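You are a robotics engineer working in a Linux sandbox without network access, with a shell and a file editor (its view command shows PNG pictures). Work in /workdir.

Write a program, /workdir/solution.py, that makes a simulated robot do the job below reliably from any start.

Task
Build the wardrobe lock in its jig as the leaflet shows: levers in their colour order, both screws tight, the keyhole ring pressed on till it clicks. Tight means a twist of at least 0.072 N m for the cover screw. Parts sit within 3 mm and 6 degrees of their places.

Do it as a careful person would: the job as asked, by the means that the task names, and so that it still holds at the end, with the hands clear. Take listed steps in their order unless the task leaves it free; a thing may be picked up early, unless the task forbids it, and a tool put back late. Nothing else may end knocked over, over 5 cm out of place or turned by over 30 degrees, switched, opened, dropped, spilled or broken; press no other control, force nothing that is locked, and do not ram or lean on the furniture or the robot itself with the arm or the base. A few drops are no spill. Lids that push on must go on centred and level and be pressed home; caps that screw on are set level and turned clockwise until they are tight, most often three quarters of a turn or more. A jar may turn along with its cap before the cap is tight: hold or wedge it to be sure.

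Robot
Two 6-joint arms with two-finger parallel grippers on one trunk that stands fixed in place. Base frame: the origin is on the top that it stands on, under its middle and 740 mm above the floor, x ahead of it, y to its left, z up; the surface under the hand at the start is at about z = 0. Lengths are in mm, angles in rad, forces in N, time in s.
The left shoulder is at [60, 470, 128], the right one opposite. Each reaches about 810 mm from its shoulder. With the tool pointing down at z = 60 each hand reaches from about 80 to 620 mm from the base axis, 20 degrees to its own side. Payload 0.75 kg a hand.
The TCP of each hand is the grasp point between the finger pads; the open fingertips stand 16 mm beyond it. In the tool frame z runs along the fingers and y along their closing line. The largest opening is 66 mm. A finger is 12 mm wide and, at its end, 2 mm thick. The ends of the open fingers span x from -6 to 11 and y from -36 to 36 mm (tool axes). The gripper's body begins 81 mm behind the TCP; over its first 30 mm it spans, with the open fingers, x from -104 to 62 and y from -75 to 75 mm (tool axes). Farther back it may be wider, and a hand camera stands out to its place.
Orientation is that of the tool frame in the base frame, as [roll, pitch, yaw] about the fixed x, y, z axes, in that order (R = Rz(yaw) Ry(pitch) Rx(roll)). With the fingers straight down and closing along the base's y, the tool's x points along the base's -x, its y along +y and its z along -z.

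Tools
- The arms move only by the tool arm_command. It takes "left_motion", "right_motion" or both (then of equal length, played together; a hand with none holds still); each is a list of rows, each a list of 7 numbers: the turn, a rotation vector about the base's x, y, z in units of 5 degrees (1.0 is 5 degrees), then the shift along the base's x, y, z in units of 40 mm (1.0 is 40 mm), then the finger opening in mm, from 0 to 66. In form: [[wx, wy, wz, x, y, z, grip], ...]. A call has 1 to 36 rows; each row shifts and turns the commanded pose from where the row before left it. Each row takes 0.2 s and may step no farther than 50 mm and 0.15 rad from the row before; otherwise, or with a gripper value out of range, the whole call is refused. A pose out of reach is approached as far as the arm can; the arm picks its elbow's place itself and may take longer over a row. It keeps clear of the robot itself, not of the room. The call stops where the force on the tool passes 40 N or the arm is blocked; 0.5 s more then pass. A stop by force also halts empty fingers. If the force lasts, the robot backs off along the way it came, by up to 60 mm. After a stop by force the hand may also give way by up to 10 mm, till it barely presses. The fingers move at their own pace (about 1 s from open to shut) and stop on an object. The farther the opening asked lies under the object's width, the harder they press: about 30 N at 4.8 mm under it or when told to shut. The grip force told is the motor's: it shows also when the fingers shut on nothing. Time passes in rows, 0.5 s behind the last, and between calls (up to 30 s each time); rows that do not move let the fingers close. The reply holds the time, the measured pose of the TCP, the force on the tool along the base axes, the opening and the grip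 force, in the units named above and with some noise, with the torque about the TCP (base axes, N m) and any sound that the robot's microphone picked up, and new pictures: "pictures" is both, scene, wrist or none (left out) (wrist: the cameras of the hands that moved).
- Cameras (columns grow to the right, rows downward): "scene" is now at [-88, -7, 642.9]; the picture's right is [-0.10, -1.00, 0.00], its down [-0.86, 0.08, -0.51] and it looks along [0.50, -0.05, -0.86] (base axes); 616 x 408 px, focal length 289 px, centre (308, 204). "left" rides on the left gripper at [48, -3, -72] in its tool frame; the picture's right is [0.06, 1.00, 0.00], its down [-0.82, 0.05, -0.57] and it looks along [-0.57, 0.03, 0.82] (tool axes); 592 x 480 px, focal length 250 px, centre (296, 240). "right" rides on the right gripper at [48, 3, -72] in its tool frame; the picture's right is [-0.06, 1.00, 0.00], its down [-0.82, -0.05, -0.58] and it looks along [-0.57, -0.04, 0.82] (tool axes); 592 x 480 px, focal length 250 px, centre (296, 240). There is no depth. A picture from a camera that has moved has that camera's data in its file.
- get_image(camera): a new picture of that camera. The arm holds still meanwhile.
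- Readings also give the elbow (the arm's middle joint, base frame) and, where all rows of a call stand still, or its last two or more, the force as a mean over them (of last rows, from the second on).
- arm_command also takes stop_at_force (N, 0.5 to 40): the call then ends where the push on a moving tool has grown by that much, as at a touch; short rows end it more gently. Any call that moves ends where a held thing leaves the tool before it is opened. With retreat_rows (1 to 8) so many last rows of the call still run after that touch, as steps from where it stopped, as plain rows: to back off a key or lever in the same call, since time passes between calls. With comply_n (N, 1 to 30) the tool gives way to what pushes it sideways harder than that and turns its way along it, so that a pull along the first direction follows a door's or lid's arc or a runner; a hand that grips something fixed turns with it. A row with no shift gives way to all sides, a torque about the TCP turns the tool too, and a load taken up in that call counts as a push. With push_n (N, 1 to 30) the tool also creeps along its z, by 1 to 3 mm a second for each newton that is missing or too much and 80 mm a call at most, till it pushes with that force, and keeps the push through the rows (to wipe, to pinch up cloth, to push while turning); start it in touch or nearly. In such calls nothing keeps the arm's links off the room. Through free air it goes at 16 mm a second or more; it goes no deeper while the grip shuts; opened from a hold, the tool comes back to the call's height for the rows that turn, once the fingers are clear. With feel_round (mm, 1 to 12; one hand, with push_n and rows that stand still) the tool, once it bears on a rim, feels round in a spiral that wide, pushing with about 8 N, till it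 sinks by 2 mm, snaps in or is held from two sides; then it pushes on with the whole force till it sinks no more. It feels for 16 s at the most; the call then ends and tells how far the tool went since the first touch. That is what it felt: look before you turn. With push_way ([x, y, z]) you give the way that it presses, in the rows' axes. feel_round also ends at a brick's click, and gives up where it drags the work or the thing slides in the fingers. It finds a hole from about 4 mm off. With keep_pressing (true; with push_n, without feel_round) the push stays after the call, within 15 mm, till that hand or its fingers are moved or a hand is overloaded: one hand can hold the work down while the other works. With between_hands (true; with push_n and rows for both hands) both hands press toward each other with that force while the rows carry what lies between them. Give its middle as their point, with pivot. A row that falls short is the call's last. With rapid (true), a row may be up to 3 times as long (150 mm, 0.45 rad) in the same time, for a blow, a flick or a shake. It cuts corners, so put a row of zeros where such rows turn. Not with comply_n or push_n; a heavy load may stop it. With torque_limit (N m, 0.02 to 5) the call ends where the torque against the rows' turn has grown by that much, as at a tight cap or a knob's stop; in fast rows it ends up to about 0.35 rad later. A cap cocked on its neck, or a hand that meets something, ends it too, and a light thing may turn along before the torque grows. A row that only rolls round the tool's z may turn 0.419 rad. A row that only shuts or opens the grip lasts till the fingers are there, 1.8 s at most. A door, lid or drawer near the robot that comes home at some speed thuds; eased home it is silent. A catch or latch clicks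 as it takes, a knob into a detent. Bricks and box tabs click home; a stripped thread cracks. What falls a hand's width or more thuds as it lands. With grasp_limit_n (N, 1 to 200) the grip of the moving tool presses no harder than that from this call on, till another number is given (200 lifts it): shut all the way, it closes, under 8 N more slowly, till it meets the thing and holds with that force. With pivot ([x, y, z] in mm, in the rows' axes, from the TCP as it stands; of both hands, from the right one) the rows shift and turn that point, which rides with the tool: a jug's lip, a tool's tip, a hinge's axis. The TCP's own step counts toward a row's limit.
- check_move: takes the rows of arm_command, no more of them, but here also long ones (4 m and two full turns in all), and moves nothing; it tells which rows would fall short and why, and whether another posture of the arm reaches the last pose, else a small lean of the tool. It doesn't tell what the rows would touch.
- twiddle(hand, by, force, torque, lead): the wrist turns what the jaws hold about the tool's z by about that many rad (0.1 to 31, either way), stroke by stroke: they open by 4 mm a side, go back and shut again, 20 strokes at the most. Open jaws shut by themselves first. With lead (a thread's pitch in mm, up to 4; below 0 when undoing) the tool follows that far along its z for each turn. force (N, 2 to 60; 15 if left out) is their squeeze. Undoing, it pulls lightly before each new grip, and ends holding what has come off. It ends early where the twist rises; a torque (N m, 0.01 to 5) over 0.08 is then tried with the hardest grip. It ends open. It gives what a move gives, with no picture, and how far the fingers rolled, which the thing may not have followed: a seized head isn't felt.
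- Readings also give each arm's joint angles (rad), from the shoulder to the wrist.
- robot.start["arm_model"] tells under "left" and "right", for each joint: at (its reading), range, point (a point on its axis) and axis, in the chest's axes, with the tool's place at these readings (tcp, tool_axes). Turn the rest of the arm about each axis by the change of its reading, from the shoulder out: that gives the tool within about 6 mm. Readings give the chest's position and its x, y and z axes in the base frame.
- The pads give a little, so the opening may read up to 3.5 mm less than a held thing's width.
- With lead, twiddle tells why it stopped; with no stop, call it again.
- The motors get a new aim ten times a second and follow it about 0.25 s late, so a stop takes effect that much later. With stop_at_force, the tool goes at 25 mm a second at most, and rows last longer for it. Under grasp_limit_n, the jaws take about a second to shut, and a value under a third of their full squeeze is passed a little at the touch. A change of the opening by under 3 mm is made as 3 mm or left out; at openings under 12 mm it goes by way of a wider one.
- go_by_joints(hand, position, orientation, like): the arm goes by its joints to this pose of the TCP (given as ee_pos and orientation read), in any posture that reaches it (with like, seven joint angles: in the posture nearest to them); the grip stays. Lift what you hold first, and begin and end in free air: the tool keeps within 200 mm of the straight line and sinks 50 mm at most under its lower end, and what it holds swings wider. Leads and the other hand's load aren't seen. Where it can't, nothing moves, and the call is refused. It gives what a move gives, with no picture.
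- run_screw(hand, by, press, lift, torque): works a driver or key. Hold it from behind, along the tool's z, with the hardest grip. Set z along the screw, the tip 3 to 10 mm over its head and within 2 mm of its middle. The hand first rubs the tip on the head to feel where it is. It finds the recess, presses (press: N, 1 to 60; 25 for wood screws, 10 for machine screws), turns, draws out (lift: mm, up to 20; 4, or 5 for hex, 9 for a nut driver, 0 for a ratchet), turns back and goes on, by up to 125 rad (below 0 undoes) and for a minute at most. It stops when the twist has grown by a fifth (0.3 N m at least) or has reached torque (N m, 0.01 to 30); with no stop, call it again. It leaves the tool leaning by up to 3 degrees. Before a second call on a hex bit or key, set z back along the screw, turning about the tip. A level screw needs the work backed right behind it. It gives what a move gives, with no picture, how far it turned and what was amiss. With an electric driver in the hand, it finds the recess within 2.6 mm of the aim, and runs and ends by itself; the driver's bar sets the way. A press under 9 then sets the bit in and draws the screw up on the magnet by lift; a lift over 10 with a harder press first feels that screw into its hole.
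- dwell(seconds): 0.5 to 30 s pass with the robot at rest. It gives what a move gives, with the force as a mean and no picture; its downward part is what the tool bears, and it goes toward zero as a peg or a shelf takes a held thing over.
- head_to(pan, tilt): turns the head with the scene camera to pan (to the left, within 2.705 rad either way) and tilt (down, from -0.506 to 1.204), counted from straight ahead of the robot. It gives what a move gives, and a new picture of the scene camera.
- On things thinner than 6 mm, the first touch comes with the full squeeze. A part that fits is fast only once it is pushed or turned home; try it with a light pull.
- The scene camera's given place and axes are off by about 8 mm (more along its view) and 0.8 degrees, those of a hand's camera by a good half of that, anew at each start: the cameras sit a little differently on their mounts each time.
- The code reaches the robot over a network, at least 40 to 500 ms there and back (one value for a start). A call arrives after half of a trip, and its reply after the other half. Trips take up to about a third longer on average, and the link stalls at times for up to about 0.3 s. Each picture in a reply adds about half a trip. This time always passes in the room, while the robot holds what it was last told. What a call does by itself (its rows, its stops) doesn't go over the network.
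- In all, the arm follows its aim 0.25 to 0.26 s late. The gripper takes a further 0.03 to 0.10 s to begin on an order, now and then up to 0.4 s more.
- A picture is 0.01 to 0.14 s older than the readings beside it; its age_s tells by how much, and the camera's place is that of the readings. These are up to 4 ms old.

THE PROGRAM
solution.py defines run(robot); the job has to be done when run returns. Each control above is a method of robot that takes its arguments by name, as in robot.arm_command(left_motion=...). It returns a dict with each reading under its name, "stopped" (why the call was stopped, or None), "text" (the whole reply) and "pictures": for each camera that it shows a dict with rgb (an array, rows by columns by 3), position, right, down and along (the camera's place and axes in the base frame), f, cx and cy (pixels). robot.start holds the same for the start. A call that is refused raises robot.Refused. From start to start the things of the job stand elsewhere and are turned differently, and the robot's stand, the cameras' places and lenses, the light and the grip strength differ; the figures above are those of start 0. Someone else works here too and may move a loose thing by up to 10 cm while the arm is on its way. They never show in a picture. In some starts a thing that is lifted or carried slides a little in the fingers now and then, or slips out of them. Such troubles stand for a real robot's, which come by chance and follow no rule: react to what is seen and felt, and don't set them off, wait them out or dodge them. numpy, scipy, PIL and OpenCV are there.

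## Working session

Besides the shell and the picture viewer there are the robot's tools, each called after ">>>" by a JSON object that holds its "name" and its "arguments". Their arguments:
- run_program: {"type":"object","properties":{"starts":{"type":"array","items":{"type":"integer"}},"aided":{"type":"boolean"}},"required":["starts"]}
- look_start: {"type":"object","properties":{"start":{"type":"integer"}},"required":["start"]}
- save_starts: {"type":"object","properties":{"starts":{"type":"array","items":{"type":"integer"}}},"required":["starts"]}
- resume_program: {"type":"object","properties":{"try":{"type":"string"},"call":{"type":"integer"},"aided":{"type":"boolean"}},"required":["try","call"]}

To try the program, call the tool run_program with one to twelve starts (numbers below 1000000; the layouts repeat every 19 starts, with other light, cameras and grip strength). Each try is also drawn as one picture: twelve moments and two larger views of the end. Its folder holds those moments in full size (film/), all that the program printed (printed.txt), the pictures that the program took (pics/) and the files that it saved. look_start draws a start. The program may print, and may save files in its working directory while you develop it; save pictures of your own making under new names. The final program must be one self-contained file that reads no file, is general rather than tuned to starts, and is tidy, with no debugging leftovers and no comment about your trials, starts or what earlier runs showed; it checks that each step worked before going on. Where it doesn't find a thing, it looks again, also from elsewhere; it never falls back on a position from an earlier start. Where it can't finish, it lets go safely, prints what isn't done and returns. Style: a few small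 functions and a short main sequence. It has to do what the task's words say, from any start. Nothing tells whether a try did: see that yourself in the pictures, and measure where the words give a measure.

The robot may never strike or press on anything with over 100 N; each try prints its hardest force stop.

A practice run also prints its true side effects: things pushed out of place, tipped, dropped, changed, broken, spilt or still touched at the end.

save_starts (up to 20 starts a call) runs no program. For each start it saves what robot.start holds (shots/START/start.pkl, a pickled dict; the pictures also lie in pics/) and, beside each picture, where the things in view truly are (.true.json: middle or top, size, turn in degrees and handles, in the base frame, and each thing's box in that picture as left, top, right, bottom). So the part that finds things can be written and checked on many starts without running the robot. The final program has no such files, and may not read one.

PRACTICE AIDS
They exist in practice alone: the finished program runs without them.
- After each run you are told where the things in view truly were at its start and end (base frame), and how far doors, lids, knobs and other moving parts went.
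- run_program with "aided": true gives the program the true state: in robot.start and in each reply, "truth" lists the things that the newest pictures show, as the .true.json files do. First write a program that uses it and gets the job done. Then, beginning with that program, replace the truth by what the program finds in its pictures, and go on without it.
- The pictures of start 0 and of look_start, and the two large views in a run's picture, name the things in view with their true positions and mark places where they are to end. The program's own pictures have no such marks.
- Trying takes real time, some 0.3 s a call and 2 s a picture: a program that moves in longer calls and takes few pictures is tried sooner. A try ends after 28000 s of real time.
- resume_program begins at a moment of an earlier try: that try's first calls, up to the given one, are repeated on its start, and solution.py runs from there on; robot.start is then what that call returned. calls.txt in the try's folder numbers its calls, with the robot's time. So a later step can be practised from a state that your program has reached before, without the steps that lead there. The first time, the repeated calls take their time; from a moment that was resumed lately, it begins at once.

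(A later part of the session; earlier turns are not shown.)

```bash
cd /workdir && cat src/45_arm.py src/50_bench.py src/55_calibrate.py
```

```text
# ---------------------------------------------------------------- the arms

LOW = np.array([-0.9, -0.3, 0.5, -1.4, 0.3, -2.93])
HIGH = np.array([2.3, 1.12, 2.9, 1.4, 2.05, 2.93])
WIND_UP = np.array([0.012, 0.02, 0, 0.015, 0, 0.015])  # loads the joints that hardly turn on the way down
SLACK = np.array([0.005, 0.028, 0.018, 0.008, 0.011, 0.008])  # what friction swallows when a joint turns back
STIFFNESS = np.array([150, 260, 300, 57, 85, 50])  # N m / rad
OPEN = 66


class Unfinished(Exception):
    """The job cannot be taken further."""


class Slipped(Exception):
    """A held thing has left the fingers. The arguments are the arm and the thing's last pose."""


def within_reach(q):
    return bool((q > LOW).all() and (q < HIGH).all())


def raised(T, z):
    return shift(z=z) @ T


def backed(T, z):
    """The tool's pose raised by z. If its closing line is steep, it is drawn back along the pads."""
    closing = T[:3, 1] * (0.26 < abs(T[2, 1]) < 0.85)
    way = (0, 0, 1) - closing * closing[2]
    return pose(z * way / way[2]) @ T


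class Arm:
    """One arm. Joint angles are as the motors read them; poses are true ones, once calibrated."""

    def __init__(self, robot, hand):
        self.robot, self.hand, self.reply, self.clicked = robot, hand, robot.start, False
        self.chain, self.offsets, self.opening = Chain(robot.start, hand), np.zeros(6), OPEN
        self.back = np.ones(6)  # the way that each joint would turn to undo the last descent
        self.held = None  # the pose of the held thing in the tool's frame
        self.facing = DOWN  # the tool's orientation as commanded, from which the soft joints stay some degrees away
        self.aim, self.picture = self.read, robot.start["pictures"][hand]
        self.mount = inv(self.tool) @ View(self.picture).camera
        self.home = self.joints(shift(380, -420 * self.chain.sense, 230) @ DOWN)

    @property
    def read(self):
        R = Rotation.from_euler("xyz", self.reply[self.hand + "_orientation"]).as_matrix()
        return self.chain.joints(pose(self.reply[self.hand + "_ee_pos"], R))

    @property
    def tool(self):
        return self.tool_at(self.read)

    @property
    def width(self):
        return self.reply[self.hand + "_width"]

    @property
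    def twist(self):
        """The torque against a clockwise turn of the hand."""
        return -self.chain.tool(self.read)[:3, 2] @ self.reply[self.hand + "_wrist_torque"]

    def tool_at(self, q):
        return self.chain.tool(q + self.offsets)

    def joints(self, T):
        return self.chain.joints(T) - self.offsets

    def steps(self, poses):
        """The rows from each of the poses to the next."""
        return [np.r_[to_twist(b @ inv(a))[3:] / rad(5), (b - a)[:3, 3] / 40, self.opening].tolist() for a, b in zip(poses, poses[1:])]

    def rows(self, q, count=None):
        """Rows that take the aim to the joint angles q."""
        def split(n):
            return self.steps([self.chain.tool(between) for between in np.linspace(self.aim, q, n + 1)])
        longest = norm(np.array(split(6))[:, :6].reshape(6, 2, 3), axis=2).max(0)
        rows, self.aim = split(max(count or 1, int(6 * (longest / (1.55, 0.9)).max()) + 1)), np.array(q)
        return rows

    def rest(self, count=1):
        return [[0.0] * 6 + [self.opening]] * count

    def send(self, rows, **options):
        """Play the rows. False if they were cut short; the aim is then where the arm stands."""
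        for row in rows:
            self.facing = from_twist(np.r_[0, 0, 0, row[:3]] * rad(5)) @ self.facing
        for first in range(0, len(rows), 36):
            self.reply = self.robot.arm_command(**{self.hand + "_motion": rows[first:first + 36]}, **options)
            self.clicked |= any("heard" in line and ("snap" in line or "click" in line) for line in self.reply["text"].split("\n"))
            if self.reply["stopped"] or "out of reach" in self.reply["text"]:
                self.aim = self.read
                if self.held is not None and "left the tool" in self.reply["text"]:
                    last, self.held = self.tool @ self.held, None
                    raise Slipped(self, last)
                return False
        return True

    def grip(self, opening):
        self.opening = float(np.clip(opening, 0, OPEN))
        self.send(self.rest(2))

    def look(self):
        self.picture = self.robot.get_image(camera=self.hand)["pictures"][self.hand]
        return self.view()

    def view(self):
        view = View(self.picture, self.tool @ self.mount)
        view.arm, view.tool = self, self.tool
        mask_fingers(view, view.tool, self.width)
        return view

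    def above(self, T, z):
        """The joint angles that hold the tool z above T. With a long tool the arm is too stretched for any joint but the shoulder to do that."""
        if self.held is None or self.held[2, 3] < 150:
            return self.joints(backed(T, z))
        return self.joints(T) - np.array([0, 1, 0.01, 0, 0, 0]) * z / norm((T[:3, 3] - self.chain.shoulder)[:2])

    def descent(self, T, rise):
        """Rows that come down on T from above, with every joint loaded the way it will go on."""
        top, middle, end = (self.above(T, z) for z in (rise, 0.55 * rise, 0))
        self.back = np.where(middle > end - 1e-6, 1, -1)
        top += self.back * np.maximum(WIND_UP, 1.8 * SLACK - np.abs(top - end))
        return self.rows(top, 2) + self.rest() + self.rows(middle, 2) + self.rows(end, 4)

    def settle(self, T, points=(TIP,), tolerance=0.6, rise=32):
        """Come down on T again and again until the points (in the tool's frame) are on their places."""
        for attempt in range(6):
            if not self.send(self.descent(T, rise)):
                return False
            miss = apply(self.tool, points) - apply(T, points)
            aside = norm(miss[:, :2], axis=1).max()
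            if aside < tolerance * (1 + 0.15 * attempt) and -4 < miss[0, 2] < 6 or attempt and aside > 6:
                break
            self.aim += (self.read - self.aim) * max(1 / (attempt + 1.3), 0.4)
        note('  settle', attempt + 1, miss[0])  #D
        self.aim = self.read
        return aside < 6

    def circle(self, radius):
        """Rows that swing the fingertips once round a circle by the wrist alone."""
        start, middle = self.aim, self.aim + SLACK * self.back * (0, 0, 0, 0.5, 0.5, 0)
        turns = [np.array([0, 0, 0, a, b, 0]) / self.chain.hand for a, b in arc(0, 0, radius)[::2]]
        return sum((self.rows(middle + turned) for turned in turns), []) + self.rows(start)

    def lower(self, T, free=0, search=False):
        """Go straight down to T's height, stepwise from free mm above it, or until the hand is held up.

        With search, a hand that is held up circles ever wider for a way in. Returns the height that is left.
        """
        left, lag, circles = self.tool[2, 3] - T[2, 3], 0, 0
        trace = [left]  #D
        while left > 0.8 and (circles < 5 if search else lag < 3.5):
            step = max(left - free, np.clip(left, 1.6, 2.5)) if lag < 1 else 2 if lag < 3.5 else 0.6
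            rows = self.rows(self.above(self.tool_at(self.aim), -step), int(step / 4) + 1)
            circles = (circles + 1) * (search and lag > 2)
            if not self.send(rows + (self.circle(0.7 + 0.7 * circles) if circles else [])):
                return self.tool[2, 3] - T[2, 3]
            before, left, free = left, self.tool[2, 3] - T[2, 3], np.inf
            borne = self.reply[self.hand + "_contact_force"][2]
            lag = max(0, lag + 0.65 * min(step, 2.5) - (before - left), (borne - 11) / 3)
            trace.append(left)  #D
        note('   down', trace)  #D
        return left

    def touch(self, floor):
        """Go down in small steps, to the height floor at most, until the hand bears lightly on something. Returns its height."""
        above = np.inf
        while floor < self.tool[2, 3] < above - 0.7:
            above = self.tool[2, 3]
            self.send(self.rows(self.joints(raised(self.tool, min(-2.4, floor + 5 - above))), 2))
        return self.tool[2, 3]

    def scrape(self, by, point):
        """Draw the point (in the tool's frame) along by the wrist alone, bit by bit. True as soon as it sinks."""
        start = apply(self.tool, point)
        places, axes, _ = self.chain.frames(self.read + self.offsets)
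        turns = np.linalg.pinv(np.cross(axes, start - places)[3:5].T) @ unit(by)
        for _ in range(int(norm(by)) + 5):
            self.send(self.rows(self.aim + np.r_[0, 0, 0, turns, 0]))
            moved = apply(self.tool, point) - start
            if moved[2] < -0.8 or moved @ by > by @ by:
                break
        note('   scraped', moved)  #D
        return moved[2] < -0.8

    def load(self, force, point=TIP):
        """The lead of the aim that makes the point (in the tool's frame) bear straight down with that force."""
        places, axes, tool = self.chain.frames(self.read + self.offsets)
        return (np.cross(apply(tool, point) - places, (0, 0, -force / 1000)) * axes).sum(1) / STIFFNESS

    def bear(self, force, point):
        """Let the point (in the tool's frame) bear down with that force until it sinks no more. Returns the tool's height."""
        for _ in range(4):
            above = self.tool[2, 3]
            self.send(self.rows(self.read + self.load(force, point)))
            if self.tool[2, 3] > above - 0.5:
                break
        return self.tool[2, 3]

    def restate(self):
        """Command the pose that the arm has, since a move that is cut short leaves the command unknown."""
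        names = dict(position="_ee_pos", orientation="_orientation", like="_joint angles")
        here, q = {name: self.reply[self.hand + reading] for name, reading in names.items()}, self.read
        with suppress(self.robot.Refused):
            self.reply = self.robot.go_by_joints(hand=self.hand, **here)
            self.aim, self.facing = q, pose((0, 0, 0), self.chain.tool(q)[:3, :3])
            note('  restated', (self.read - q) * 1000)  #D

    def roll(self, by, point=(0, 0, 0), rapid=False):
        """Turn the hand clockwise by that many rad, about the line from the wrist to the point."""
        axis = unit(np.add(point, (0, 0, self.chain.hand)))
        turns = [pose(point) @ from_twist(np.r_[0, 0, 0, axis * angle]) @ inv(pose(point))
                 for angle in np.linspace(0, by, int(abs(by) / (0.35 if rapid else 0.135)) + 2)]
        self.aim = self.chain.joints(self.chain.tool(self.aim) @ turns[-1])
        return self.send(self.steps(self.facing @ turns), rapid=rapid)

    def slack(self, share):
        """The lead of the aim that takes up so much of the joints' friction on the way up."""
        way = np.tanh((self.above(self.tool, 10) - self.read) / 0.003)
        return share * SLACK * way + (1 - way ** 2) * (self.aim - self.read)

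    def rest_on_friction(self):
        """Stop pulling downward, so that a jolt does not let the hand sink."""
        self.send(self.rows(self.read + self.slack(0.5)))

    def lift(self, height=32):
        """Go straight up, taking up the joints' slack first."""
        tool, lead, rows = self.tool, self.slack(1), []
        for z in np.linspace(0, height, 5):
            rows += self.rows(np.clip(self.above(tool, z) + lead, LOW - 0.1, HIGH + 0.08))
        return self.send(rows)


# ---------------------------------------------------------------- the bench and the ways over it

TRAVEL_HEIGHT = 90
JIG_TOP = 12
WALLS = (420, 585)  # the free room behind the jig's middle and to its right
APPROACH, RELEASE = 9, 4  # how much wider than a part the fingers open to take it and to let it go
SQUEEZE = 8  # how much narrower they are told to close: the full force, but no crushing of a part that tips
RELAY = 8  # the cost of setting a part down on its way
# Balls round the hand in the tool's frame: x, y, z, radius.
BODY = np.array([(-86, 0, -99, 24), (-86, 0, -125, 24), (-50, 0, -110, 28), (46, 0, -80, 20), (0, 0, -112, 32),
                 (0, 58, -99, 22), (0, -58, -99, 22), (0, 0, -150, 40), (0, 0, -200, 45),
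                 (0, 35, -50, 26), (0, -35, -50, 26), (3, 30, 5, 10), (3, -30, 5, 10)])


class Bench:
    """What is known of the workplace."""

    def __init__(self, robot):
        self.robot, self.arms = robot, [Arm(robot, hand) for hand in ("right", "left")]
        self.jig, self.dice = shift(x=250), np.random.default_rng(0)
        self.views, self.lock_views = [], []  # the latest of the table, and of the lock as it should be
        self.built = {}  # the parts in the lock, with their poses in the jig's frame
        self.origins = {}  # where each thing lay, and how it was held, when it was first taken
        self.leaflets = np.array([(1e4, 0.0)])  # points along the feet of the leaflets, which lean back

    def solids(self, jig=None):
        """The shapes and poses of the jig and of the parts in it."""
        jig = self.jig if jig is None else jig
        return [(JIG, jig)] + [(part.shape, jig @ T) for part, T in self.built.items()]

    def obstacles(self):
        return self.solids() + [(TRAYS, self.jig)]

    def before_leaflets(self, spots):
        nearest = np.abs(self.leaflets[:, 1] - spots[..., 1:2].astype("f4")).argmin(-1)
        return spots[..., 0] < self.leaflets[nearest, 0] + 5

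    def room(self, arm, q):
        """How far the arm stays from the walls, the leaflets, the mast, its own stand and the things on the table."""
        places, _, tool = arm.chain.frames(q + arm.offsets)
        balls = np.vstack([apply(tool, BODY[:, :3]), np.linspace(places[3], places[2], 4)])
        (x, y, z), radius = balls.T, np.r_[BODY[:, 3], [40] * 4]
        ahead = (self.leaflets[:, :1] + 0.35 * z - x).clip(0) * 0.94
        leaflet = np.sqrt(ahead ** 2 + (self.leaflets[:, 1:] - y) ** 2 + (z - 270).clip(0) ** 2).min(0)
        walls = np.minimum(WALLS[0] + self.jig[0, 3] - x, WALLS[1] - self.jig[1, 3] + y)
        mast = np.hypot(x, y) - np.where(z < 75, 45, 25)
        stand = np.maximum(np.hypot(x - places[0, 0], y - places[0, 1]) - 100, z - 170)
        lock = norm((np.abs(apply(inv(self.jig), balls)) - (60, 29, 28)).clip(0), axis=1)
        table = np.where(np.r_[BODY[:, 2] < -60, [True] * 4], np.minimum(lock, z - np.where(x < self.jig[0, 3] - 70, 11, 22)), 1e3)
        return (np.min([walls, leaflet, mast, stand, table], 0) - radius).min()

    def aloft(self, arm, q):
        """Joint angles over q with the fingertips at the height of travel."""
        tool = arm.tool_at(q)
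        tool = raised(tool, max(0, TRAVEL_HEIGHT - apply(tool, TIP)[2]))
        inward = unit((arm.chain.shoulder - tool[:3, 3]) * (1, 1, 0))
        for step in (0, 10, -10, 20, -20, 35, -35, 50, -50):
            if within_reach(above := arm.joints(pose(step * inward) @ tool)):
                return above
        return np.clip(arm.joints(tool), LOW, HIGH)

    def way(self, arm, q):
        """Joint waypoints to q at the height of travel, round the leaflets and the mast."""
        start, end = self.aloft(arm, arm.aim), self.aloft(arm, q)
        inner = arm.joints(shift(270, -200 * arm.chain.sense, 170) @ DOWN)
        middle = self.aloft(arm, (start + end) / 2)
        corners = [np.r_[inner[:5], roll] for roll in (start[5], end[5])]
        enough = min(25, self.room(arm, start) - 3, self.room(arm, end) - 3)
        for via in ([middle], corners[:1], corners[1:], corners):
            way = [start, *via, end]
            if all(self.room(arm, between) > enough for a, b in zip(way, way[1:]) for between in np.linspace(a, b, 9)):
                break
        return way

    def clear(self, but=None):
        """Send the arms home, all but one."""
        for arm in self.arms:
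            if arm is not but and np.abs(arm.aim - arm.home).max() > 0.15:
                arm.send(sum((arm.rows(q) for q in self.way(arm, arm.home)), []))

    def go(self, arm, T):
        """Travel to T and come down on it. False if the move was cut short."""
        self.clear(but=arm)
        top = arm.joints(backed(T, 32))
        near = norm(arm.tool[:2, 3] - T[:2, 3]) < 12 and np.abs(top - arm.aim)[3:].max() < 0.25
        rows = sum((arm.rows(q) for q in ([] if near else self.way(arm, top))), [])
        if not arm.send(rows + arm.descent(T, 32) + arm.rest()):
            return False
        arm.aim = arm.read
        return True

    def view_from(self, arm, T):
        arm.opening = OPEN
        self.go(arm, T)
        return arm.look()

    def view_again(self, before):
        """A view from where an earlier one was taken, which marks what has changed."""
        before.arm.opening = OPEN
        self.go(before.arm, before.tool)
        before.arm.settle(before.tool, tolerance=2)
        view = before.arm.look()
        view.compare(before)
        note(' again', before.index, view.fresh.sum())  #D
        return view

    def strain(self, arm, T, rise=32):
        """A cost for working at T: infinite if the arm cannot, high if it is cramped there."""
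        low, high = arm.joints(T), arm.joints(backed(T, rise))
        if not (within_reach(low) and within_reach(high)):
            return np.inf
        room = self.room(arm, low)
        stretch = max(0, 0.95 - high[2]) ** 2 * 8 + max(0, -0.1 - high[1]) * 6 + 0.03 * low[5] ** 2
        return np.inf if room < 0 else stretch + 6 * np.exp(-room / 10)

    def viewpoints(self, arm, target, distance):
        """Tool poses that show the target clear of the fingers, each with a cost."""
        ray = arm.mount[:3, :3] @ unit(np.array([0, -0.42, 1]))
        for yaw in range(-180, 180, 15):
            for pitch in (-25, -11, 5, 20, 35):
                T = turn("z", yaw) @ turn("y", -pitch) @ DOWN
                T[:3, 3] = target - T[:3, :3] @ (arm.mount[:3, 3] + ray * distance)
                if apply(T, TIP)[2] > 54 and np.isfinite(cost := self.strain(arm, T)):
                    yield cost + 4 * (1 + T[2, :3] @ ray), T


# ---------------------------------------------------------------- getting to know the bench

def read_scene(bench):
    """Find the jig's middle and the leaflets' feet in a picture from the head."""
    for pan, tilt in ((0, 1.0), (0.3, 0.9), (-0.3, 1.1)):
        view = View(bench.robot.head_to(pan=pan, tilt=tilt)["pictures"]["scene"])
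        grid = np.stack(np.meshgrid(np.arange(0, 720, 3), np.arange(-480, 480, 3), [0], indexing="ij"), -1)[:, :, 0]
        warmth = view.sample(view.tint, view.project(grid))[..., 0]
        near = (grid[..., 0] < 450) & (np.abs(grid[..., 1]) < 300)
        warmth -= np.percentile(warmth[near], 60)
        blue = cv2.blur(-warmth.clip(-1, 0), (53, 31)) * near
        if blue.max() > 0.4:
            middle = grid[blue > 0.95 * blue.max()].mean(0)
            pale = (warmth < -0.22) & (grid[..., 0] > middle[0] + 110)
            pale = cv2.morphologyEx(pale.astype("u1"), cv2.MORPH_CLOSE, np.ones((3, 3)))
            pale = cv2.morphologyEx(pale, cv2.MORPH_OPEN, np.ones((9, 51)))
            feet = grid[pale.argmax(0), np.arange(grid.shape[1]), :2][pale.any(0)]
            bench.leaflets = np.vstack([bench.leaflets, feet[::4]])
            return shift(*middle[:2], JIG_TOP)
    raise Unfinished("the jig was not found")


def adjust(bench, sightings, guess):
    """Fit the jig's pose and each arm's joint offsets and camera mount to the sightings of the jig."""
    about = pose(TIP)
    sigma = np.r_[spread(30, 0.3, 0.05, 8), np.tile(np.r_[0.015, 0.012, 0.012, [0.04] * 3, spread(0.3, 0.3, 0.2, 0.2)], 2)]

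    def assume(x):
        x = x * sigma
        bench.jig = guess @ from_twist(x[:6])
        for arm, own in zip(bench.arms, x[6:].reshape(2, 12)):
            arm.offsets, arm.mount = own[:6], about @ from_twist(own[6:]) @ inv(about) @ arm.mount_by_fingers

    def misfit(x):
        assume(x)
        return np.concatenate([weight @ to_twist(inv(bench.jig) @ arm.tool_at(q) @ arm.mount @ seen)
                               for arm, q, seen, weight in sightings] + [x])

    assume(least_squares(misfit, np.zeros(len(sigma)), loss="soft_l1", f_scale=2, ftol=1e-3).x)


def sight_jig(bench, view, first):
    """The jig's fit in the view. An arm's first sighting is sought widely."""
    fit = locate([view], JIG, [bench.jig @ turn("z", a) for a in (-2, 0, 2)], 16, spread(8, 8, 3, 3), heights=(-6, 0, 6))
    if first:
        turned = [bench.jig @ turn("z", a) for a in range(0, 360, 5)]
        fit = locate([view], JIG, turned, 60, spread(12, 12, 5, 5), keep=6)
    for _ in range(3 if first else int(fit.score < 0.7)):
        leaning = [fit.T @ turn("x", a) @ turn("y", b) for a in (-4, 0, 4) for b in (-4, 0, 4)]
        fit = max(fit, locate([view], JIG, leaning, 16, spread(8, 8, 3, 3), heights=(-8, 0, 8)), key=lambda f: f.score)
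    return fit


def calibrate(bench):
    """Look at the jig from several sides with each hand. This places the jig and corrects the arms."""
    rough = bench.jig = read_scene(bench)
    sightings, guess = [], None
    for arm in bench.arms:
        arm.mount_by_fingers = arm.mount
    for arm in bench.arms:
        nominal, mounts, taken, good = arm.mount, [], [], 0
        choices = [c for d in (185, 230) for c in bench.viewpoints(arm, bench.jig[:3, 3], d) if c[0] < 2.5]
        while good < 6:
            if len(taken) == 12 or not choices:
                raise Unfinished(f"the {arm.hand} hand's camera could not make out the jig")
            def novelty(choice):
                q = arm.joints(choice[1])
                return min([norm((q - other) * (3, 2, 2, 2.5, 2.5, 1)) for other in taken], default=0) - 0.4 * choice[0]
            bench.go(arm, max(choices, key=novelty)[1])
            taken.append(arm.read)
            arm.look()
            mounts.append(find_mount(arm.picture, nominal, arm.width))
            arm.mount = arm.mount_by_fingers = max(mounts, key=lambda mount: mount[1])[0]
            view = arm.view()
            fit = sight_jig(bench, view, first=good == 0)
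            if fit.score > 0.58 and fit.count > 100:
                covariance = inv(fit.information + 1e-3 * np.eye(6)) + np.diag(spread(0.15, 0.15, 0.05, 0.05) ** 2)
                sightings.append((arm, arm.read, inv(view.camera) @ fit.T, np.linalg.cholesky(inv(covariance)).T))
                guess = shift(*fit.T[:2, 3], JIG_TOP) @ turn("z", yaw_of(fit.T)) if guess is None else guess
                adjust(bench, sightings, guess)
                good += 1
    bench.leaflets += (bench.jig - rough)[:2, 3].clip(-20, 20)


def survey(bench, distance=300):
    """Take pictures until the whole table in front of the robot has been seen."""
    spots = np.stack(np.meshgrid(np.arange(-40, 560, 20), np.arange(-500, 370, 20), [0]), -1).reshape(-1, 3)
    spots = spots[bench.before_leaflets(spots) & (norm(spots, axis=1) > 70) & (norm(spots - bench.arms[0].chain.shoulder, axis=1) > 190)]
    bench.views = []
    for arm in bench.arms:
        bench.clear(but=arm)
        arm.grip(OPEN)
        own = spots[spots[:, 1] * arm.chain.sense < 15]
        probe, choices = arm.view(), []
        for target in own[bench.dice.choice(len(own), 14)]:
            for cost, T in sorted(bench.viewpoints(arm, target, distance), key=lambda choice: choice[0])[:12]:
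                probe.camera = T @ arm.mount
                seen = probe.sees(own) & (norm(own - probe.eye, axis=1) < 1.3 * min(distance, probe.eye[2]))
                choices.append((seen, T))
        unseen = np.ones(len(own), bool)
        for _ in range(8):
            seen, T = max(choices, key=lambda choice: (choice[0] & unseen).sum())
            if (seen & unseen).sum() < 3:
                break
            bench.views.append(bench.view_from(arm, T))
            unseen &= ~seen
    return bench.views
```

```bash
cd /workdir && cat src/60_find.py src/65_plan.py
```

```text
# ---------------------------------------------------------------- finding the parts

TABLE = np.stack(np.meshgrid(np.arange(-100, 620, 2), np.arange(-600, 420, 2), [0]), -1)[:, :, 0]


def painted_spots(view, part, allowed):
    """Allowed places that show a patch of the part's paint and size, the best first: score, place and yaw.

    The patch has to lie amid bare wood or, if the part has fallen, to be new.
    """
    spots = TABLE + (0, 0, np.mean(part.levels) + apply(part.rests[0], part.middle)[2])
    pixels = view.project(spots)
    like = view.likeness(part.paint, spots).astype("f4")
    known = view.sample(view.free, pixels, cv2.INTER_NEAREST) * allowed
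    other = np.where(known, (norm(view.sample(view.contrast, pixels)[..., :2], axis=2) / 0.25).clip(0, 1), 0.3)
    if part.fallen:
        like, other = (like + 0.1) * view.sample(cv2.erode(view.fresh, np.ones((3, 3))), pixels), 0 * other
    line = np.arange(-(part.size[0] // 4) - 7, part.size[0] // 4 + 8) * 2
    cells, scores = np.stack(np.meshgrid(line, line, [0]), -1)[:, :, 0], []
    for yaw in range(0, 180, 10 if part.size[0] > 50 else 30):
        outside = norm((np.abs(apply(turn("z", -yaw), cells))[..., :2] + 3 - np.array(part.size) / 2).clip(0), axis=2) - 3
        patch, band = outside < 0, (outside > 4) & (outside < 10)
        scores.append(cv2.filter2D(like, -1, patch / patch.sum()) * (1 - 0.8 * cv2.filter2D(other.astype("f4"), -1, band / band.sum())) ** 2)
    score = np.max(scores, 0)
    if part.shape is SCREW and not part.fallen:
        score = 0.4 * score + view.sample(view.specks, pixels)
    score = score * allowed * np.minimum(1, 330 / norm(spots - view.eye, axis=2)) ** 2
    peaks = (score > 0.005) & (score == cv2.dilate(score, np.ones((9, 9))))
    return sorted(zip(score[peaks], spots[peaks], np.argmax(scores, 0)[peaks] * 180 / len(scores)), key=lambda spot: -spot[0])


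def shows_through(view, shape, T, solids):
    """Whether the view plainly shows edges of the solids that the shape would hide at T."""
    found = [np.zeros(20)]
    for other, place in solids:
        points, tangents = visible_edges(view, other, place, solids)
        hidden = shape.hides(apply(inv(T) @ place, points), apply(inv(T), view.eye))
        if hidden.any():
            offset, strength, _ = edge_terms(view, points[hidden], tangents[hidden], place, 1)
            found.append(strength * np.exp(-0.5 * offset ** 2))
    return np.concatenate(found).mean() > 0.45


def judge(views, part, fit, solids=()):
    """Add to a fit how sure it is to be the part, from its edges and its paint. The open case has the cover's outline."""
    patch, fit.belief = apply(fit.T, part.patch), 0.0
    if part.shape is COVER and any(shows_through(view, COVER, fit.T, solids) for view in views):
        return fit
    for view in views:
        if (shown := view.sees(patch)).sum() > 2:
            paint = view.likeness(part.paint, patch[None])[0, shown].mean()
            tint = np.median(view.sample(view.contrast, view.project(patch[None]))[0, shown], 0)
            nearest = min(LEVERS, key=lambda lever: norm((tint - lever[2]) * (1, 1, 0.6)))[0]
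            if "lever" not in part.name or nearest in part.name:
                fit.belief = max(fit.belief, fit.score * min(1, paint / 0.35, fit.count / 40) ** 0.5 * np.mean(shown) ** 0.2)
    return fit


def recognise(views, part, spot, yaw, solids=()):
    """The part's best fit with its paint about the spot and its length about the yaw, either way round."""
    sigma = spread(3, 2, 1, 8) if part.round and not part.fallen else spread(4, 4, 3, 3)
    large, fits = part.size[0] > 50, []
    span = 40 if large and part.fallen else 4 + 0.2 * part.size[0] + 8 * part.fallen
    for rest in part.rests:
        middle = apply(rest, part.middle)
        yaws = [0] if part.round and abs(rest[2, 2]) > 0.999 else np.arange(0, 360, 15 if part.round else 5)
        yaws = [a for a in yaws if not large or abs((a - yaw + 90) % 180 - 90) < 23 + 15 * part.fallen]
        for level in part.levels:
            place = pose(views[0].on_plane(views[0].project(spot), level + middle[2]))
            guesses = [place @ turn("z", a) @ pose(-middle) @ rest for a in yaws]
            fits.append(locate(views, part.shape, guesses, span, sigma, keep=3 - part.fallen))

    def leant(fit):
        about = pose(part.middle)
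        while part.leans:
            other = locate(views, part.shape, [fit.T @ about @ lean @ inv(about) for lean in part.leans], 5, sigma, (), (-4, 0, 4), 4)
            if other.merit < fit.merit + 0.01:
                break
            fit = other
        if part.fallen:
            fit = fit_edges(views, part.shape, fit.T, sigma, solids, (1.5, 1, 0.7), fit.T @ about)
        return judge(views, part, fit, solids)
    return max(map(leant, sorted(fits, key=lambda fit: -fit.merit)[:1 + 4 * part.fallen]), key=lambda fit: fit.belief * fit.merit)


def candidates(part, views, allowed):
    """Fits of the part at the likeliest places in the views, the most convincing first."""
    spots = sorted(((*spot, view) for view in views for spot in painted_spots(view, part, allowed)), key=lambda s: -s[0])
    doubtful = []
    for score, spot, yaw, view in spots[:30]:
        fit = recognise([view], part, spot, yaw)
        if fit.belief > part.plain + 0.18:
            yield fit
        else:
            doubtful.append((fit.belief ** 3 * score, fit))
    yield from (fit for _, fit in sorted(doubtful, key=lambda pair: -pair[0]))


def look_at(bench, arm, spot):
    """Two close views of the spot, from above and then from aside."""
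    choices, views = list(bench.viewpoints(arm, spot, 150)), []

    def cost(choice):
        ray = unit(apply(choice[1], arm.mount[:3, 3]) - spot)
        apart = min([norm(ray - unit(view.eye - spot)) for view in views] + [0.55])
        return choice[0] - 4 * apart + 0.1 * norm(arm.joints(choice[1]) - arm.aim)
    while choices and len(views) < 2:
        views.append(bench.view_from(arm, min(choices, key=cost)[1]))
    return views


def inspect(bench, views, part, spot, allowed):
    """The part's best fit about the spot."""
    best = judge([], part, Fit(pose(spot)))
    near = allowed & (norm((TABLE - spot)[..., :2], axis=2) < (25 if part.fallen else 45))
    spots = painted_spots(views[0], part, near)[:3 - part.fallen] if views else []
    for score, place, yaw in spots:
        if score > 0.5 * spots[0][0] and best.belief < part.plain + 0.18 * (not part.fallen):
            best = max(best, recognise(views, part, place, yaw, bench.solids()), key=lambda fit: fit.belief)
    note('inspect', part.name, part.fallen, best.belief, 'tilt', tilt_of(best.T), err(part, best.T), true(part) * part.fallen)  #D
    return best


def open_table(bench, bar=(91, 53)):
    """The cells of the table where loose things may lie, bar those that are so near the jig's middle."""
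    barred = (np.abs(apply(inv(bench.jig), TABLE))[..., :2] < bar).all(2)
    on_stand = norm((TABLE - bench.arms[0].chain.shoulder)[..., :2], axis=2) < 110
    return bench.before_leaflets(TABLE) & (norm(TABLE, axis=2) > 55) & ~barred & ~on_stand


def search_after(bench, part, last):
    """Fits of a part that has left the hand: where it last was, then wherever something has changed nearby."""
    def fallen(place):
        return tumbled(part, (np.abs(apply(inv(bench.jig), place))[:2] < (105, 70)).all())
    spot = np.minimum(apply(last, part.middle), (1e4, 1e4, 25))
    views = look_at(bench, handiest(bench, part, last), spot)
    if views:
        fit = locate(views, part.shape, [last], 10, spread(4, 4, 5, 5), bench.solids(), (0, -5))
        rolled = [recognise(views, fallen(spot), spot, 0, bench.solids())] if part.shape is SCREW else []
        fit = max([judge(views, part, fit, bench.solids()), *rolled], key=lambda fit: fit.belief)
        note('refit', part.name, fit.belief, 'tilt', tilt_of(fit.T), err(part, fit.T), true(part))  #D
        yield fit
    nearby, around = norm((TABLE - spot)[..., :2], axis=2) < 140, lattice(60, 20) + spot * (1, 1, 0)
    earlier = sorted(bench.views, key=lambda view: -view.sees(around).mean() / norm(view.eye - spot))[:3]
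    for before in bench.lock_views + earlier if norm(spot - bench.jig[:3, 3]) < 110 else earlier + bench.lock_views:
        allowed = nearby & open_table(bench, (60, 38) if bench.built and before in earlier else (0, 0))
        view = bench.view_again(before)
        for score, place, _ in painted_spots(view, fallen(spot), allowed)[:2]:
            note('  change', score, place)  #D
            if score > 0.12:
                if norm((place - spot)[:2]) > 25:
                    spot, views = place, look_at(bench, handiest(bench, part, pose(place)), place)
                yield inspect(bench, [*views, view] if before in earlier else [view, *views], fallen(place), place, allowed)


def search(bench, part, last):
    """Fits of the part: where it last was or where the survey shows it, then, ever less demanding, where new surveys do."""
    if last is not None:
        best = judge([], part, Fit(last))
        for fit in search_after(bench, part, last):
            yield fit
            best = max(best, fit, key=lambda fit: fit.belief)
        best.belief += 0.08
        yield best
    for attempt in range(last is not None, 4):
        allowed, tried = open_table(bench, (60, 38)) if attempt else open_table(bench), []
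        for guess in candidates(part, survey(bench, 330 - 30 * attempt) if attempt else bench.views, allowed):
            spot = apply(guess.T, part.middle)
            if all(norm(spot - other) > 25 for other in tried):
                tried.append(spot)
                views = look_at(bench, handiest(bench, part, guess.T), spot)
                for kind in [part] + [tumbled(part, False)] * (attempt > 1):
                    fit = inspect(bench, views, kind, spot, allowed)
                    fit.belief += 0.03 * attempt * (kind is part)
                    yield fit
            if len(tried) > attempt + 1:
                break


def find(bench, part, last=None, mistaken=()):
    """The pose of a loose part, other than the mistaken ones. A round part that lies on its side has its y up."""
    ruled_out = [*mistaken, *(T for shape, T in bench.solids() if shape is part.shape)]
    ruled_out += [bench.jig @ shift(x, y, -3) for x, y, _, _ in JIG.lathes if part.shape is SCREW]  # the jig's pins look alike
    for fit in search(bench, part, last):
        if fit.belief > part.plain and all(norm(apply(fit.T - T, part.middle)) > 5 for T in ruled_out):
            return fit.T @ turn("z", np.degrees(np.arctan2(-fit.T[2, 0], fit.T[2, 1])) * (part.round and 30 < tilt_of(fit.T) < 150))
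    raise Unfinished(f"the {part.name} was not found")


# ---------------------------------------------------------------- choosing a grasp

def grasp_pose(part, yaw, pitch):
    """The tool's pose in the part's frame, turned about the part's axis and pitched about the closing line."""
    at = pose(part.grip) @ turn("x", -90 * np.sign(part.grip[1]))
    return at @ turn("z", yaw) @ turn("y", pitch) @ DOWN @ pose((0, 0, part.depth) - TIP)


def grasps(part, T):
    """The ways to grip the part as it lies, each with a cost."""
    if part is DRIVER:
        return [(grasp_pose(part, roll, pitch), (roll / 18) ** 2 + ((pitch - 79) / 18) ** 2)
                for roll in (0, -12, 12, -24, 24) for pitch in range(71, 120, 8)]
    if tilt_of(T) > (150 if part.round else 120) and not part.grip[1]:  # to be turned over: aslant, from beyond its end
        ways = [pose(aside) @ grasp_pose(part, yaw, pitch) for aside in [(0, 0, 0), *part.holds]
                for yaw in range(0, 360, 15 if part.round else 180) for pitch in range(132, 229, 6)]
        return [(T, 20 * (T[2, 2] - 0.67 if part.round or T[0, 2] * (apply(T, TIP) - part.shape.points.mean(0))[0] < -5 else 0.4)) for T in ways]
    if not part.round:
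        return [(pose(aside) @ grasp_pose(part, yaw, pitch), (pitch / 25) ** 2 + any(aside) + 1.5 * (yaw > 0) * ("lever" in part.name))
                for aside in [(0, 0, 0), *part.holds] for yaw in (0, 180) for pitch in (0, -8, 8, -16, 16, -24, 24, -32, 32)]
    if tilt_of(T) < 30:
        return [(grasp_pose(part, yaw, pitch), (pitch / 25) ** 2) for yaw in range(0, 360, 15) for pitch in (0, -10, 10, -20, 20, -30, 30)]
    up = np.degrees(np.arctan2(T[2, 1], T[2, 0]))
    return [(grasp_pose(part, up + roll + 180 * (side < 0), side * pitch), (roll / 20) ** 2 + min(4, ((pitch - 42) / 15) ** 2) + 0.8 * (side < 0))
            for roll in (0, -12, 12, -24, 24) for side in (1, -1) for pitch in range(30, 91, 5)]


def depth_in(solids, points):
    """How far the deepest of the points lies under the top of the table or of the solids."""
    return max(0, -points[:, 2].min(), *(shape.depth(apply(inv(T), points)) for shape, T in solids))


def clash(tool, part, solids, play):
    """How much higher the tool has to stay for the fingers, opened by play, to clear the solids."""
    return depth_in(solids, apply(tool, np.vstack([finger_points(part.width + more) for more in (0.5, play)])))


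def seats(bench, part):
    return [bench.jig @ part.seat @ turn("z", yaw) for yaw in (range(0, 360, 15) if part.round else [0])]


def placing(bench, arm, part, grasp):
    """The cheapest way to seat the part that is held so: cost and the tool's pose."""
    if part is DRIVER:
        return 0 if arm is bench.arms[0] else np.inf, None
    best = np.inf, None
    for seat in seats(bench, part) if norm(apply(grasp, TIP) - part.grip) < part.depth + 7 and not part.grip[1] else ():
        tool = seat @ grasp
        cost = bench.strain(arm, tool, 32 + part.entry)
        if cost < best[0]:
            cost += 0.3 * clash(tool, part, bench.solids(), RELEASE)
            best = min(best, (cost, tool), key=lambda pair: pair[0])
    return best


def plans(bench, part, T, failed=(), relay=RELAY):
    """The ways to take the part from T to its seat, cheapest first: cost, arm, kind of grip and grasp."""
    found, known = [], {}
    for arm, kind in product(bench.arms, kinds(part, T)):
        for grasp, cost in grasps(kind, T):
            if not np.isfinite(cost := cost + bench.strain(arm, T @ grasp, 55)):
                continue
            key = arm, kind, round(grasp[2, 0], 2) if kind.round else grasp.tobytes()
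            if key not in known:
                known[key] = min(relay, placing(bench, arm, kind, grasp)[0])
            cost += known[key] + sum(2 * np.exp(-norm(to_twist(inv(other) @ T @ grasp) / spread(30, 30, 15, 15)) ** 2) for other in failed)
            for aside in (0, -2.7, 2.7):  # off centre, if a finger needs the room
                short = np.mean([clash(T @ grasp @ shift(x, aside), kind, bench.obstacles(), APPROACH) for x in (-2, 2)])
                found.append((cost + 0.5 * abs(aside) + 0.4 * short + (short / 3.3) ** 2, arm, kind, grasp @ shift(y=aside)))
                if short < 3:
                    break
    return sorted(found, key=lambda plan: plan[0])


def handiest(bench, part, T):
    """The arm that is best placed to take the part."""
    ways = plans(bench, part, T)
    return ways[0][1] if ways else min(bench.arms, key=lambda arm: norm(arm.chain.shoulder - T[:3, 3]))
```

```bash
cd /workdir && cat src/70_handle.py
```

```text
# ---------------------------------------------------------------- taking and seating a part

def holding(arm, part):
    return -np.clip(0.2 * part.width, 1.3, 4) < arm.width - part.width < np.clip(0.18 * part.width, 1.3, 3.5)


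def take(bench, arm, part, T, grasp):
    """Pick the part up. False if that failed and the hand is empty and clear, None if the part is not there."""
    arm.opening = min(OPEN, part.width + APPROACH)
    bench.go(arm, backed(T @ grasp, 26))
    view = arm.look()
    fit = locate([view], part.shape, [T], 12, spread(4, 1, 1, 3), bench.solids())
    note(' hover', fit.score, fit.count, (fit.T - T)[:3, 3])  #D
    if fit.score < part.plain - 0.1:
        return None
    tool = fit.T @ grasp
    if arm.settle(backed(tool, 18), tolerance=0.9) and (left := arm.lower(tool, 2)) < part.depth + 0.5 + 4 * abs(tool[2, 0]):
        arm.rest_on_friction()
        arm.grip(part.width - SQUEEZE)
        note(' grip', left, arm.width, (inv(tool) @ arm.tool)[:3, 3])  #D
        if holding(arm, part):
            held = inv(arm.tool) @ fit.T
            arm.held = shift(y=-apply(held, part.grip)[1]) @ held
            bench.origins.setdefault(part, (fit.T, arm.held))
            if not (arm.lift(40) and holding(arm, part)):
                raise Slipped(arm, fit.T)
            return True
        arm.grip(part.width + APPROACH)
    else: note(' blocked', (inv(tool) @ arm.tool)[:3, 3])  #D
    arm.lift(40)
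    return False


def bare_spots(bench):
    """Places in the middle of the table, those that look the most like bare wood first."""
    clutter = np.ones(TABLE.shape[:2], "f4")
    for view in bench.views:
        pixels = view.project(TABLE)
        seen = open_table(bench) & (view.sample(view.free, pixels) > 0) & (norm(TABLE - view.eye, axis=2) < 450)
        clutter[seen] = np.minimum(clutter, norm(view.sample(view.contrast, pixels), axis=2))[seen]
    for _, _, (low, _, high, _) in TRAYS.slabs:
        at = apply(inv(bench.jig), TABLE)[..., :2]
        clutter[((at > low) & (at < high)).all(2)] = 1
    clutter = cv2.dilate(cv2.blur(clutter, (3, 3)), np.ones((31, 31))) + (norm(TABLE - (260, 0, 0), axis=2) / 900) ** 2
    return TABLE[::20, ::20].reshape(-1, 3)[clutter[::20, ::20].ravel().argsort()]


def let_go(arm, opening):
    arm.held = None
    arm.rest_on_friction()
    arm.grip(opening)
    arm.lift(45)


def layings(part, held):
    """The ways to lay the held part on the table, each with a cost.

    A part may be let go aslant, to fall over the rest of the way. The last resort is to leave it as it hangs.
    """
    ways = [(part.rests[0], 0)] * (part.shape is not SCREW) + [(DOWN @ held, 80)]
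    for tilt, cost in [(tilt_of(part.rests[0]) or 90, 0), (102, 35), (125, 42)] * part.round:
        ways.append((min((turn("y", tilt) @ turn("z", spin) for spin in range(0, 360, 10)), key=lambda R: (R @ inv(held))[2, 2]), cost))
    for axis, tilt in [("x", 45), ("x", 52), ("y", 55), ("y", 65), ("y", 73), ("y", 80), ("y", 86), ("y", 180)] * (part.thickness > 0 and not part.round):
        ways += [(turn(axis, sign * tilt), 0.3 * (tilt % 180)) for sign in (1, -1)]
    return [(pose(-apply(R, part.middle) * (1, 1, 0)) @ resting(part, R), cost) for R, cost in ways]


def set_down(bench, arm, part):
    """Lay the held part where it can be taken in a better way. Returns its new pose."""
    def cost(choice):
        place, extra = choice
        strain = bench.strain(arm, place @ inv(arm.held), 55)
        strain += depth_in(bench.obstacles(), apply(place, part.shape.points))
        return strain + (extra or min((plan[0] for plan in (plans(bench, part, place, relay=25) if strain < 5 else ())), default=30))
    choices = [(pose(spot) @ turn("z", yaw) @ lying, extra) for spot in bare_spots(bench)[:4]
               for lying, extra in layings(part, arm.held) for yaw in range(0, 360, 45)]
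    place, extra = min(choices, key=cost)
    note(' relay', cost((place, extra)), place[:3, 3], tilt_of(place))  #D
    bench.go(arm, backed(place @ inv(arm.held), 25))
    arm.lower(place @ inv(arm.held), 4)
    let_go(arm, arm.width + APPROACH + 20 * (extra > 0))
    return place


def drag(bench, part, T):
    """Draw a part that cannot be gripped where it lies into the open, under the shut fingers. Returns its new pose."""
    def cost(step):
        rubs = [depth_in(bench.obstacles(), apply(T, part.shape.points) + k * step) for k in (0.2, 0.4, 0.7, 1)]
        return sum(rubs) + min((way[0] for way in plans(bench, part, pose(step) @ T)), default=30) + norm(step) / 30
    step = min((apply(turn("z", yaw), (far, 0, 0)) for far in (20, 45) for yaw in range(0, 360, 30)), key=cost)
    tools = [pose(apply(T, part.middle)) @ turn("z", yaw) @ turn("y", pitch) @ DOWN @ pose(-TIP) for yaw in range(0, 360, 30) for pitch in (0, 20)]
    arm, tool = min(((arm, tool) for arm in bench.arms for tool in tools), key=lambda way: bench.strain(*way)
                    + bench.strain(way[0], pose(step) @ way[1]) + depth_in(bench.obstacles(), apply(way[1], finger_points(0))))
    arm.opening = 0
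    if np.isfinite(bench.strain(arm, tool)) and bench.go(arm, raised(tool, 25)) and arm.settle(raised(tool, 20), tolerance=1):
        left = arm.lower(raised(tool, -3), 12)
        arm.send(arm.rows(arm.joints(pose(step) @ arm.tool_at(arm.aim)), 10))
        note(' dragged', left, step, (arm.tool - tool)[:3, 3])  #D
    arm.lift(45)
    return pose(step) @ T


def fetch(bench, part, last=None):
    """Pick the part up in a way that suits its use. Returns the arm."""
    failed, doubted, mistaken, relay = [], [], [], RELAY
    for _ in range(20):
        last = find(bench, part, last, mistaken)
        if not (ways := plans(bench, part, last, failed, relay)):
            mistaken.append(last)
            continue
        cost, arm, kind, grasp = ways[0]
        note(' plan', arm.hand, cost, np.degrees(np.arctan2(grasp[2, 0], -grasp[2, 2])), apply(grasp, TIP), kind.width)  #D
        if not (taken := take(bench, arm, kind, last, grasp)):
            failed.append(last @ grasp)
            if taken is None:
                (mistaken if any(norm(apply(last - T, part.middle)) < 5 for T in doubted) else doubted).append(last)
            elif len(failed) % 3 == 0:
                last = drag(bench, part, last)
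        elif placing(bench, arm, kind, inv(arm.held))[0] < relay + 2:
            return arm
        else:
            last, relay = set_down(bench, arm, part), relay + RELAY
    raise Unfinished(f"the {part.name} could not be picked up")


def sight_lock(bench, view, hand=()):
    """The poses of the jig and of the lock's frame in the view, the latter by the case and the cover if they are there."""
    fits = [locate([view], JIG, [bench.jig], span, spread(2, 1, 0.5, 1), bench.solids()[1:] + list(hand), keep=1) for span in (0, 5)]
    jig = lock = max(fits, key=lambda fit: fit.merit - 0.015 * norm((fit.T - bench.jig)[:3, 3])).T
    for part, T in bench.built.items():
        if part.shape in (CASE, COVER):
            others = [solid for solid in bench.solids(jig) if solid[0] is not part.shape] + list(hand)
            T = fit_edges([view], part.shape, jig @ T, spread(0.4, 0.2, 0.15, 0.3), others, (2, 1.5, 1, 1, 0.7, 0.7)).T
            lock = T @ inv(part.seat)
    return jig, lock


def sight_held(arm, view, part):
    """Correct the part's pose in the fingers, where it may have slid or swivelled."""
    if not holding(arm, part):
        raise Slipped(arm, arm.tool @ arm.held)
    T, about = arm.tool @ arm.held, arm.tool @ pose(apply(arm.held, part.grip))
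    swivel = 0.1 if part.shape in (SCREW, SLEEVE) else 1  # these are seen end on, which tells nothing of their lean and depth
    sigma = [1.5, 0.7, 0.8, *rad([1.5, 1.5, 3]) * swivel]

    def merit(fit):
        slide = to_twist(inv(about) @ fit.T @ inv(T) @ about) / [3, 0.7, 3, *rad([2, 15 * swivel, 4])]
        return fit.merit - 0.04 * norm(slide)
    fits = [fit_edges([view], part.shape, T, sigma, reaches=(reach, 2, 1.5, 1, 1, 0.7, 0.7), about=about) for reach in (2, 4)]
    if max(fits, key=merit).score < part.plain + 0.12:
        slid = [about @ shift(x, 0, z * swivel) @ turn("y", a * swivel) @ inv(about) @ T
                for x in (-3, 0, 3) for z in (-3, 0, 3) for a in range(-24, 25, 6)]
        fits += [fit_edges([view], part.shape, guess, sigma, reaches=(2, 1.5, 1, 1, 0.7, 0.7), about=about)
                 for guess in search_edges(view, part.shape, slid, lattice(1.2, 0.6), keep=5)]
    fit = max(fits, key=merit)
    note(' held', fit.score, fit.count, tw(inv(about) @ fit.T @ inv(T) @ about), true(part))  #D
    arm.held = inv(arm.tool) @ fit.T


def line_up(bench, arm, part, seat):
    """Bring the held part just over its seat. Returns the tool's pose at the seat, or None if that failed."""
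    for attempt in range(5):
        view = arm.look()
        sight_held(arm, view, part)
        goal = sight_lock(bench, view, [(part.shape, arm.tool @ arm.held)])[1] @ seat @ inv(arm.held)
        keys = apply(arm.held, part.keys)
        miss = apply(arm.tool, keys) - apply(goal, keys)
        note(' miss', miss.ravel())  #D
        if attempt and norm(miss[:, :2], axis=1).max() < part.play * (1.3 + 0.4 * attempt):
            return goal
        if not np.isfinite(bench.strain(arm, goal)):
            return None
        arm.settle(raised(goal, part.entry + 9), keys, tolerance=part.play)
    return None


def slide_on(bench, arm, part, seat):
    """Lower the held part onto its pins, as far as the fingers have room. True once it is on."""
    for aside in (0, -0.7, 0.7, -1.3, 1.3):
        if (goal := line_up(bench, arm, part, shift(y=aside) @ seat)) is None:
            break
        short = clash(goal, part, bench.solids(), RELEASE)
        left = arm.lower(raised(goal, short), part.entry - short, search=True)
        note(' lower', short, left, (apply(arm.tool @ arm.held, part.keys) - apply(goal @ arm.held, part.keys))[:, :2].ravel())  #D
        if left < (8 if part.shape is BOLT else min(3, 0.3 * part.entry)):
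            return True
        arm.lift(20)
    return False


def draw_across(arm, level, hole, way):
    """Draw the held screw's tip to and fro over the cover, on which it stands at the tool's height level.

    It falls in two steps: through the cover, which it may drag along, then into the case. Returns how many it fell.
    """
    tip, depth = arm.held[:3, 3], 0
    for sweep in range(8):
        before, depth = depth, level - arm.bear(2.5, tip)
        note('  part way', (apply(arm.tool, tip) - hole) @ np.array([unit(arm.tool[:3, 2] * (1, 1, 0)), way]).T, depth)  #D
        if depth > np.clip(before + 1.3, 3.3, 4.2):
            return 2
        if sweep > (6 if depth > 1.2 else 2):
            return int(depth > 1.2)
        along = (apply(arm.tool, tip) - hole) @ way
        arm.scrape(-(along + np.copysign(1.2 if depth > 1.2 else 2, along)) * way, tip)


def feel_in(bench, arm, screw, seat):
    """Seek the screw's hole on tracks along the closing line, the way in which it cannot swivel. True once it is in.

    A tip that bears on the cover creeps away from the wrist, so the tracks begin on the wrist's side of the hole.
    """
    if (goal := line_up(bench, arm, screw, seat)) is None:
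        return False
    way, levels = unit(goal[:3, 1] * (1, 1, 0)), []
    ahead = np.cross(way, (0, 0, np.copysign(1, -goal[2, 0])))
    for track in (-2.4, -1, -3.8, 0.3, -1.7, -5):
        start = pose(track * ahead - 2.6 * way) @ goal
        arm.settle(raised(start, screw.entry + 7), [arm.held[:3, 3]], tolerance=0.5, rise=20)
        levels.append(max(arm.touch(goal[2, 3] - 1), goal[2, 3] + 3.5))
        note('  touch', track, arm.tool[2, 3] - goal[2, 3])  #D
        if (steps := draw_across(arm, np.median(levels), (goal @ arm.held)[:3, 3], way)) == 2:
            return True
        arm.lift(12)
        if steps:
            break
    return False


def put(bench, arm, part):
    """Carry the held part to its seat and set it in. False if it would not go in."""
    tool = placing(bench, arm, part, inv(arm.held))[1]
    seat = part.seat @ turn("z", yaw_of(inv(bench.jig) @ tool @ arm.held) * part.round)
    bench.go(arm, raised(tool, part.entry + 14))
    return (feel_in if part.shape is SCREW else slide_on)(bench, arm, part, seat)


def sight_seat(bench, view, part, seat):
    """The part's pose in the jig's frame if the view shows it on the seat, else None."""
    jig, lock = sight_lock(bench, view)
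    seat, solids = lock @ seat, bench.solids(jig)
    fit = locate([view], part.shape, [seat], 1, spread(0.7, 2, 2, 3), solids, np.arange(0, part.entry + 2, 1.5))
    keys = [part.middle] if part.round else part.keys
    off = norm(np.cross(apply(fit.T - seat, keys), unit(apply(seat, keys) - view.eye)), axis=1).max()
    askew = max(tilt_of(inv(seat) @ fit.T), abs(yaw_of(inv(seat) @ fit.T)) * (not part.round))
    sure = judge([view], part, fit).belief if "lever" in part.name else fit.score + 0.1 * part.round
    hollow = part.shape is COVER and shows_through(view, COVER, fit.T, solids)
    note('seated', sure, 'off', off, 'askew', askew, hollow, true(part))  #D
    return inv(jig) @ fit.T if sure > 0.55 and off < part.leeway and askew < 5.5 and not hollow else None


def sight_screw(bench, views, screw, seat):
    """The seat if two or more views together show the screw's head there, else None."""
    views = [copy(view) for view in views]
    for view in views:
        view.camera = bench.jig @ inv(sight_lock(bench, view)[1]) @ view.camera
    fit = locate(views, SCREW, [bench.jig @ screw.seat], 4, spread(1, 2, 2, 3), bench.solids(), np.arange(-6, 6, 1.5), keep=5)
    off = apply(inv(bench.jig) @ fit.T - seat, screw.grip)
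    note('seated', len(views), fit.score, off, true(screw))  #D
    return seat if len(views) > 1 and fit.score > 0.48 and norm(off) < screw.leeway else None


def seated(bench, arm, part, seat=None):
    """Look at the lock from aslant, in doubt from more sides. If the part is in place, note it as built."""
    seat, middle, views = part.seat if seat is None else seat, apply(bench.jig, (0, 0, 15)), []
    choices = [(cost, T, unit(apply(T, arm.mount[:3, 3]) - middle)) for cost, T in bench.viewpoints(arm, middle, 165)]
    costs = np.array([cost + 12 * abs(ray[2] - 0.88) + 0.2 * norm(arm.joints(T) - arm.aim) + 2 * abs(T[:3, 1] @ bench.jig[:3, 1])
                      for cost, T, ray in choices])
    bench.built.pop(part, None)
    for _ in range(2 + (part.shape is SCREW)):
        _, T, way = choices[costs.argmin()]
        views.insert(0, bench.view_from(arm, T))
        place = sight_screw(bench, views, part, seat) if part.shape is SCREW else sight_seat(bench, views[0], part, seat)
        if place is not None:
            bench.built[part], bench.lock_views = place if part.shape in (CASE, COVER) else seat, views[:1]
            return True
        costs += [4 * ray @ way for _, _, ray in choices]
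    return False


def install(bench, part, last=None):
    """Put the part in its place and see that it sits there."""
    for _ in range(6):
        try:
            arm = fetch(bench, part, last)
            if not put(bench, arm, part):
                last = set_down(bench, arm, part)
                for cover in [other for other in bench.built if other.shape is COVER and part.shape is SCREW]:
                    secure(bench, cover, square)
                continue
            last = arm.tool @ arm.held
        except Slipped as slip:
            arm, last = slip.args
        let_go(arm, part.width + RELEASE)
        if norm((last - bench.jig @ part.seat)[:2, 3]) < 15 and seated(bench, arm, part):
            checkpoint(bench, part.name)  #D
            return
    raise Unfinished(f"the {part.name} could not be seated")
```

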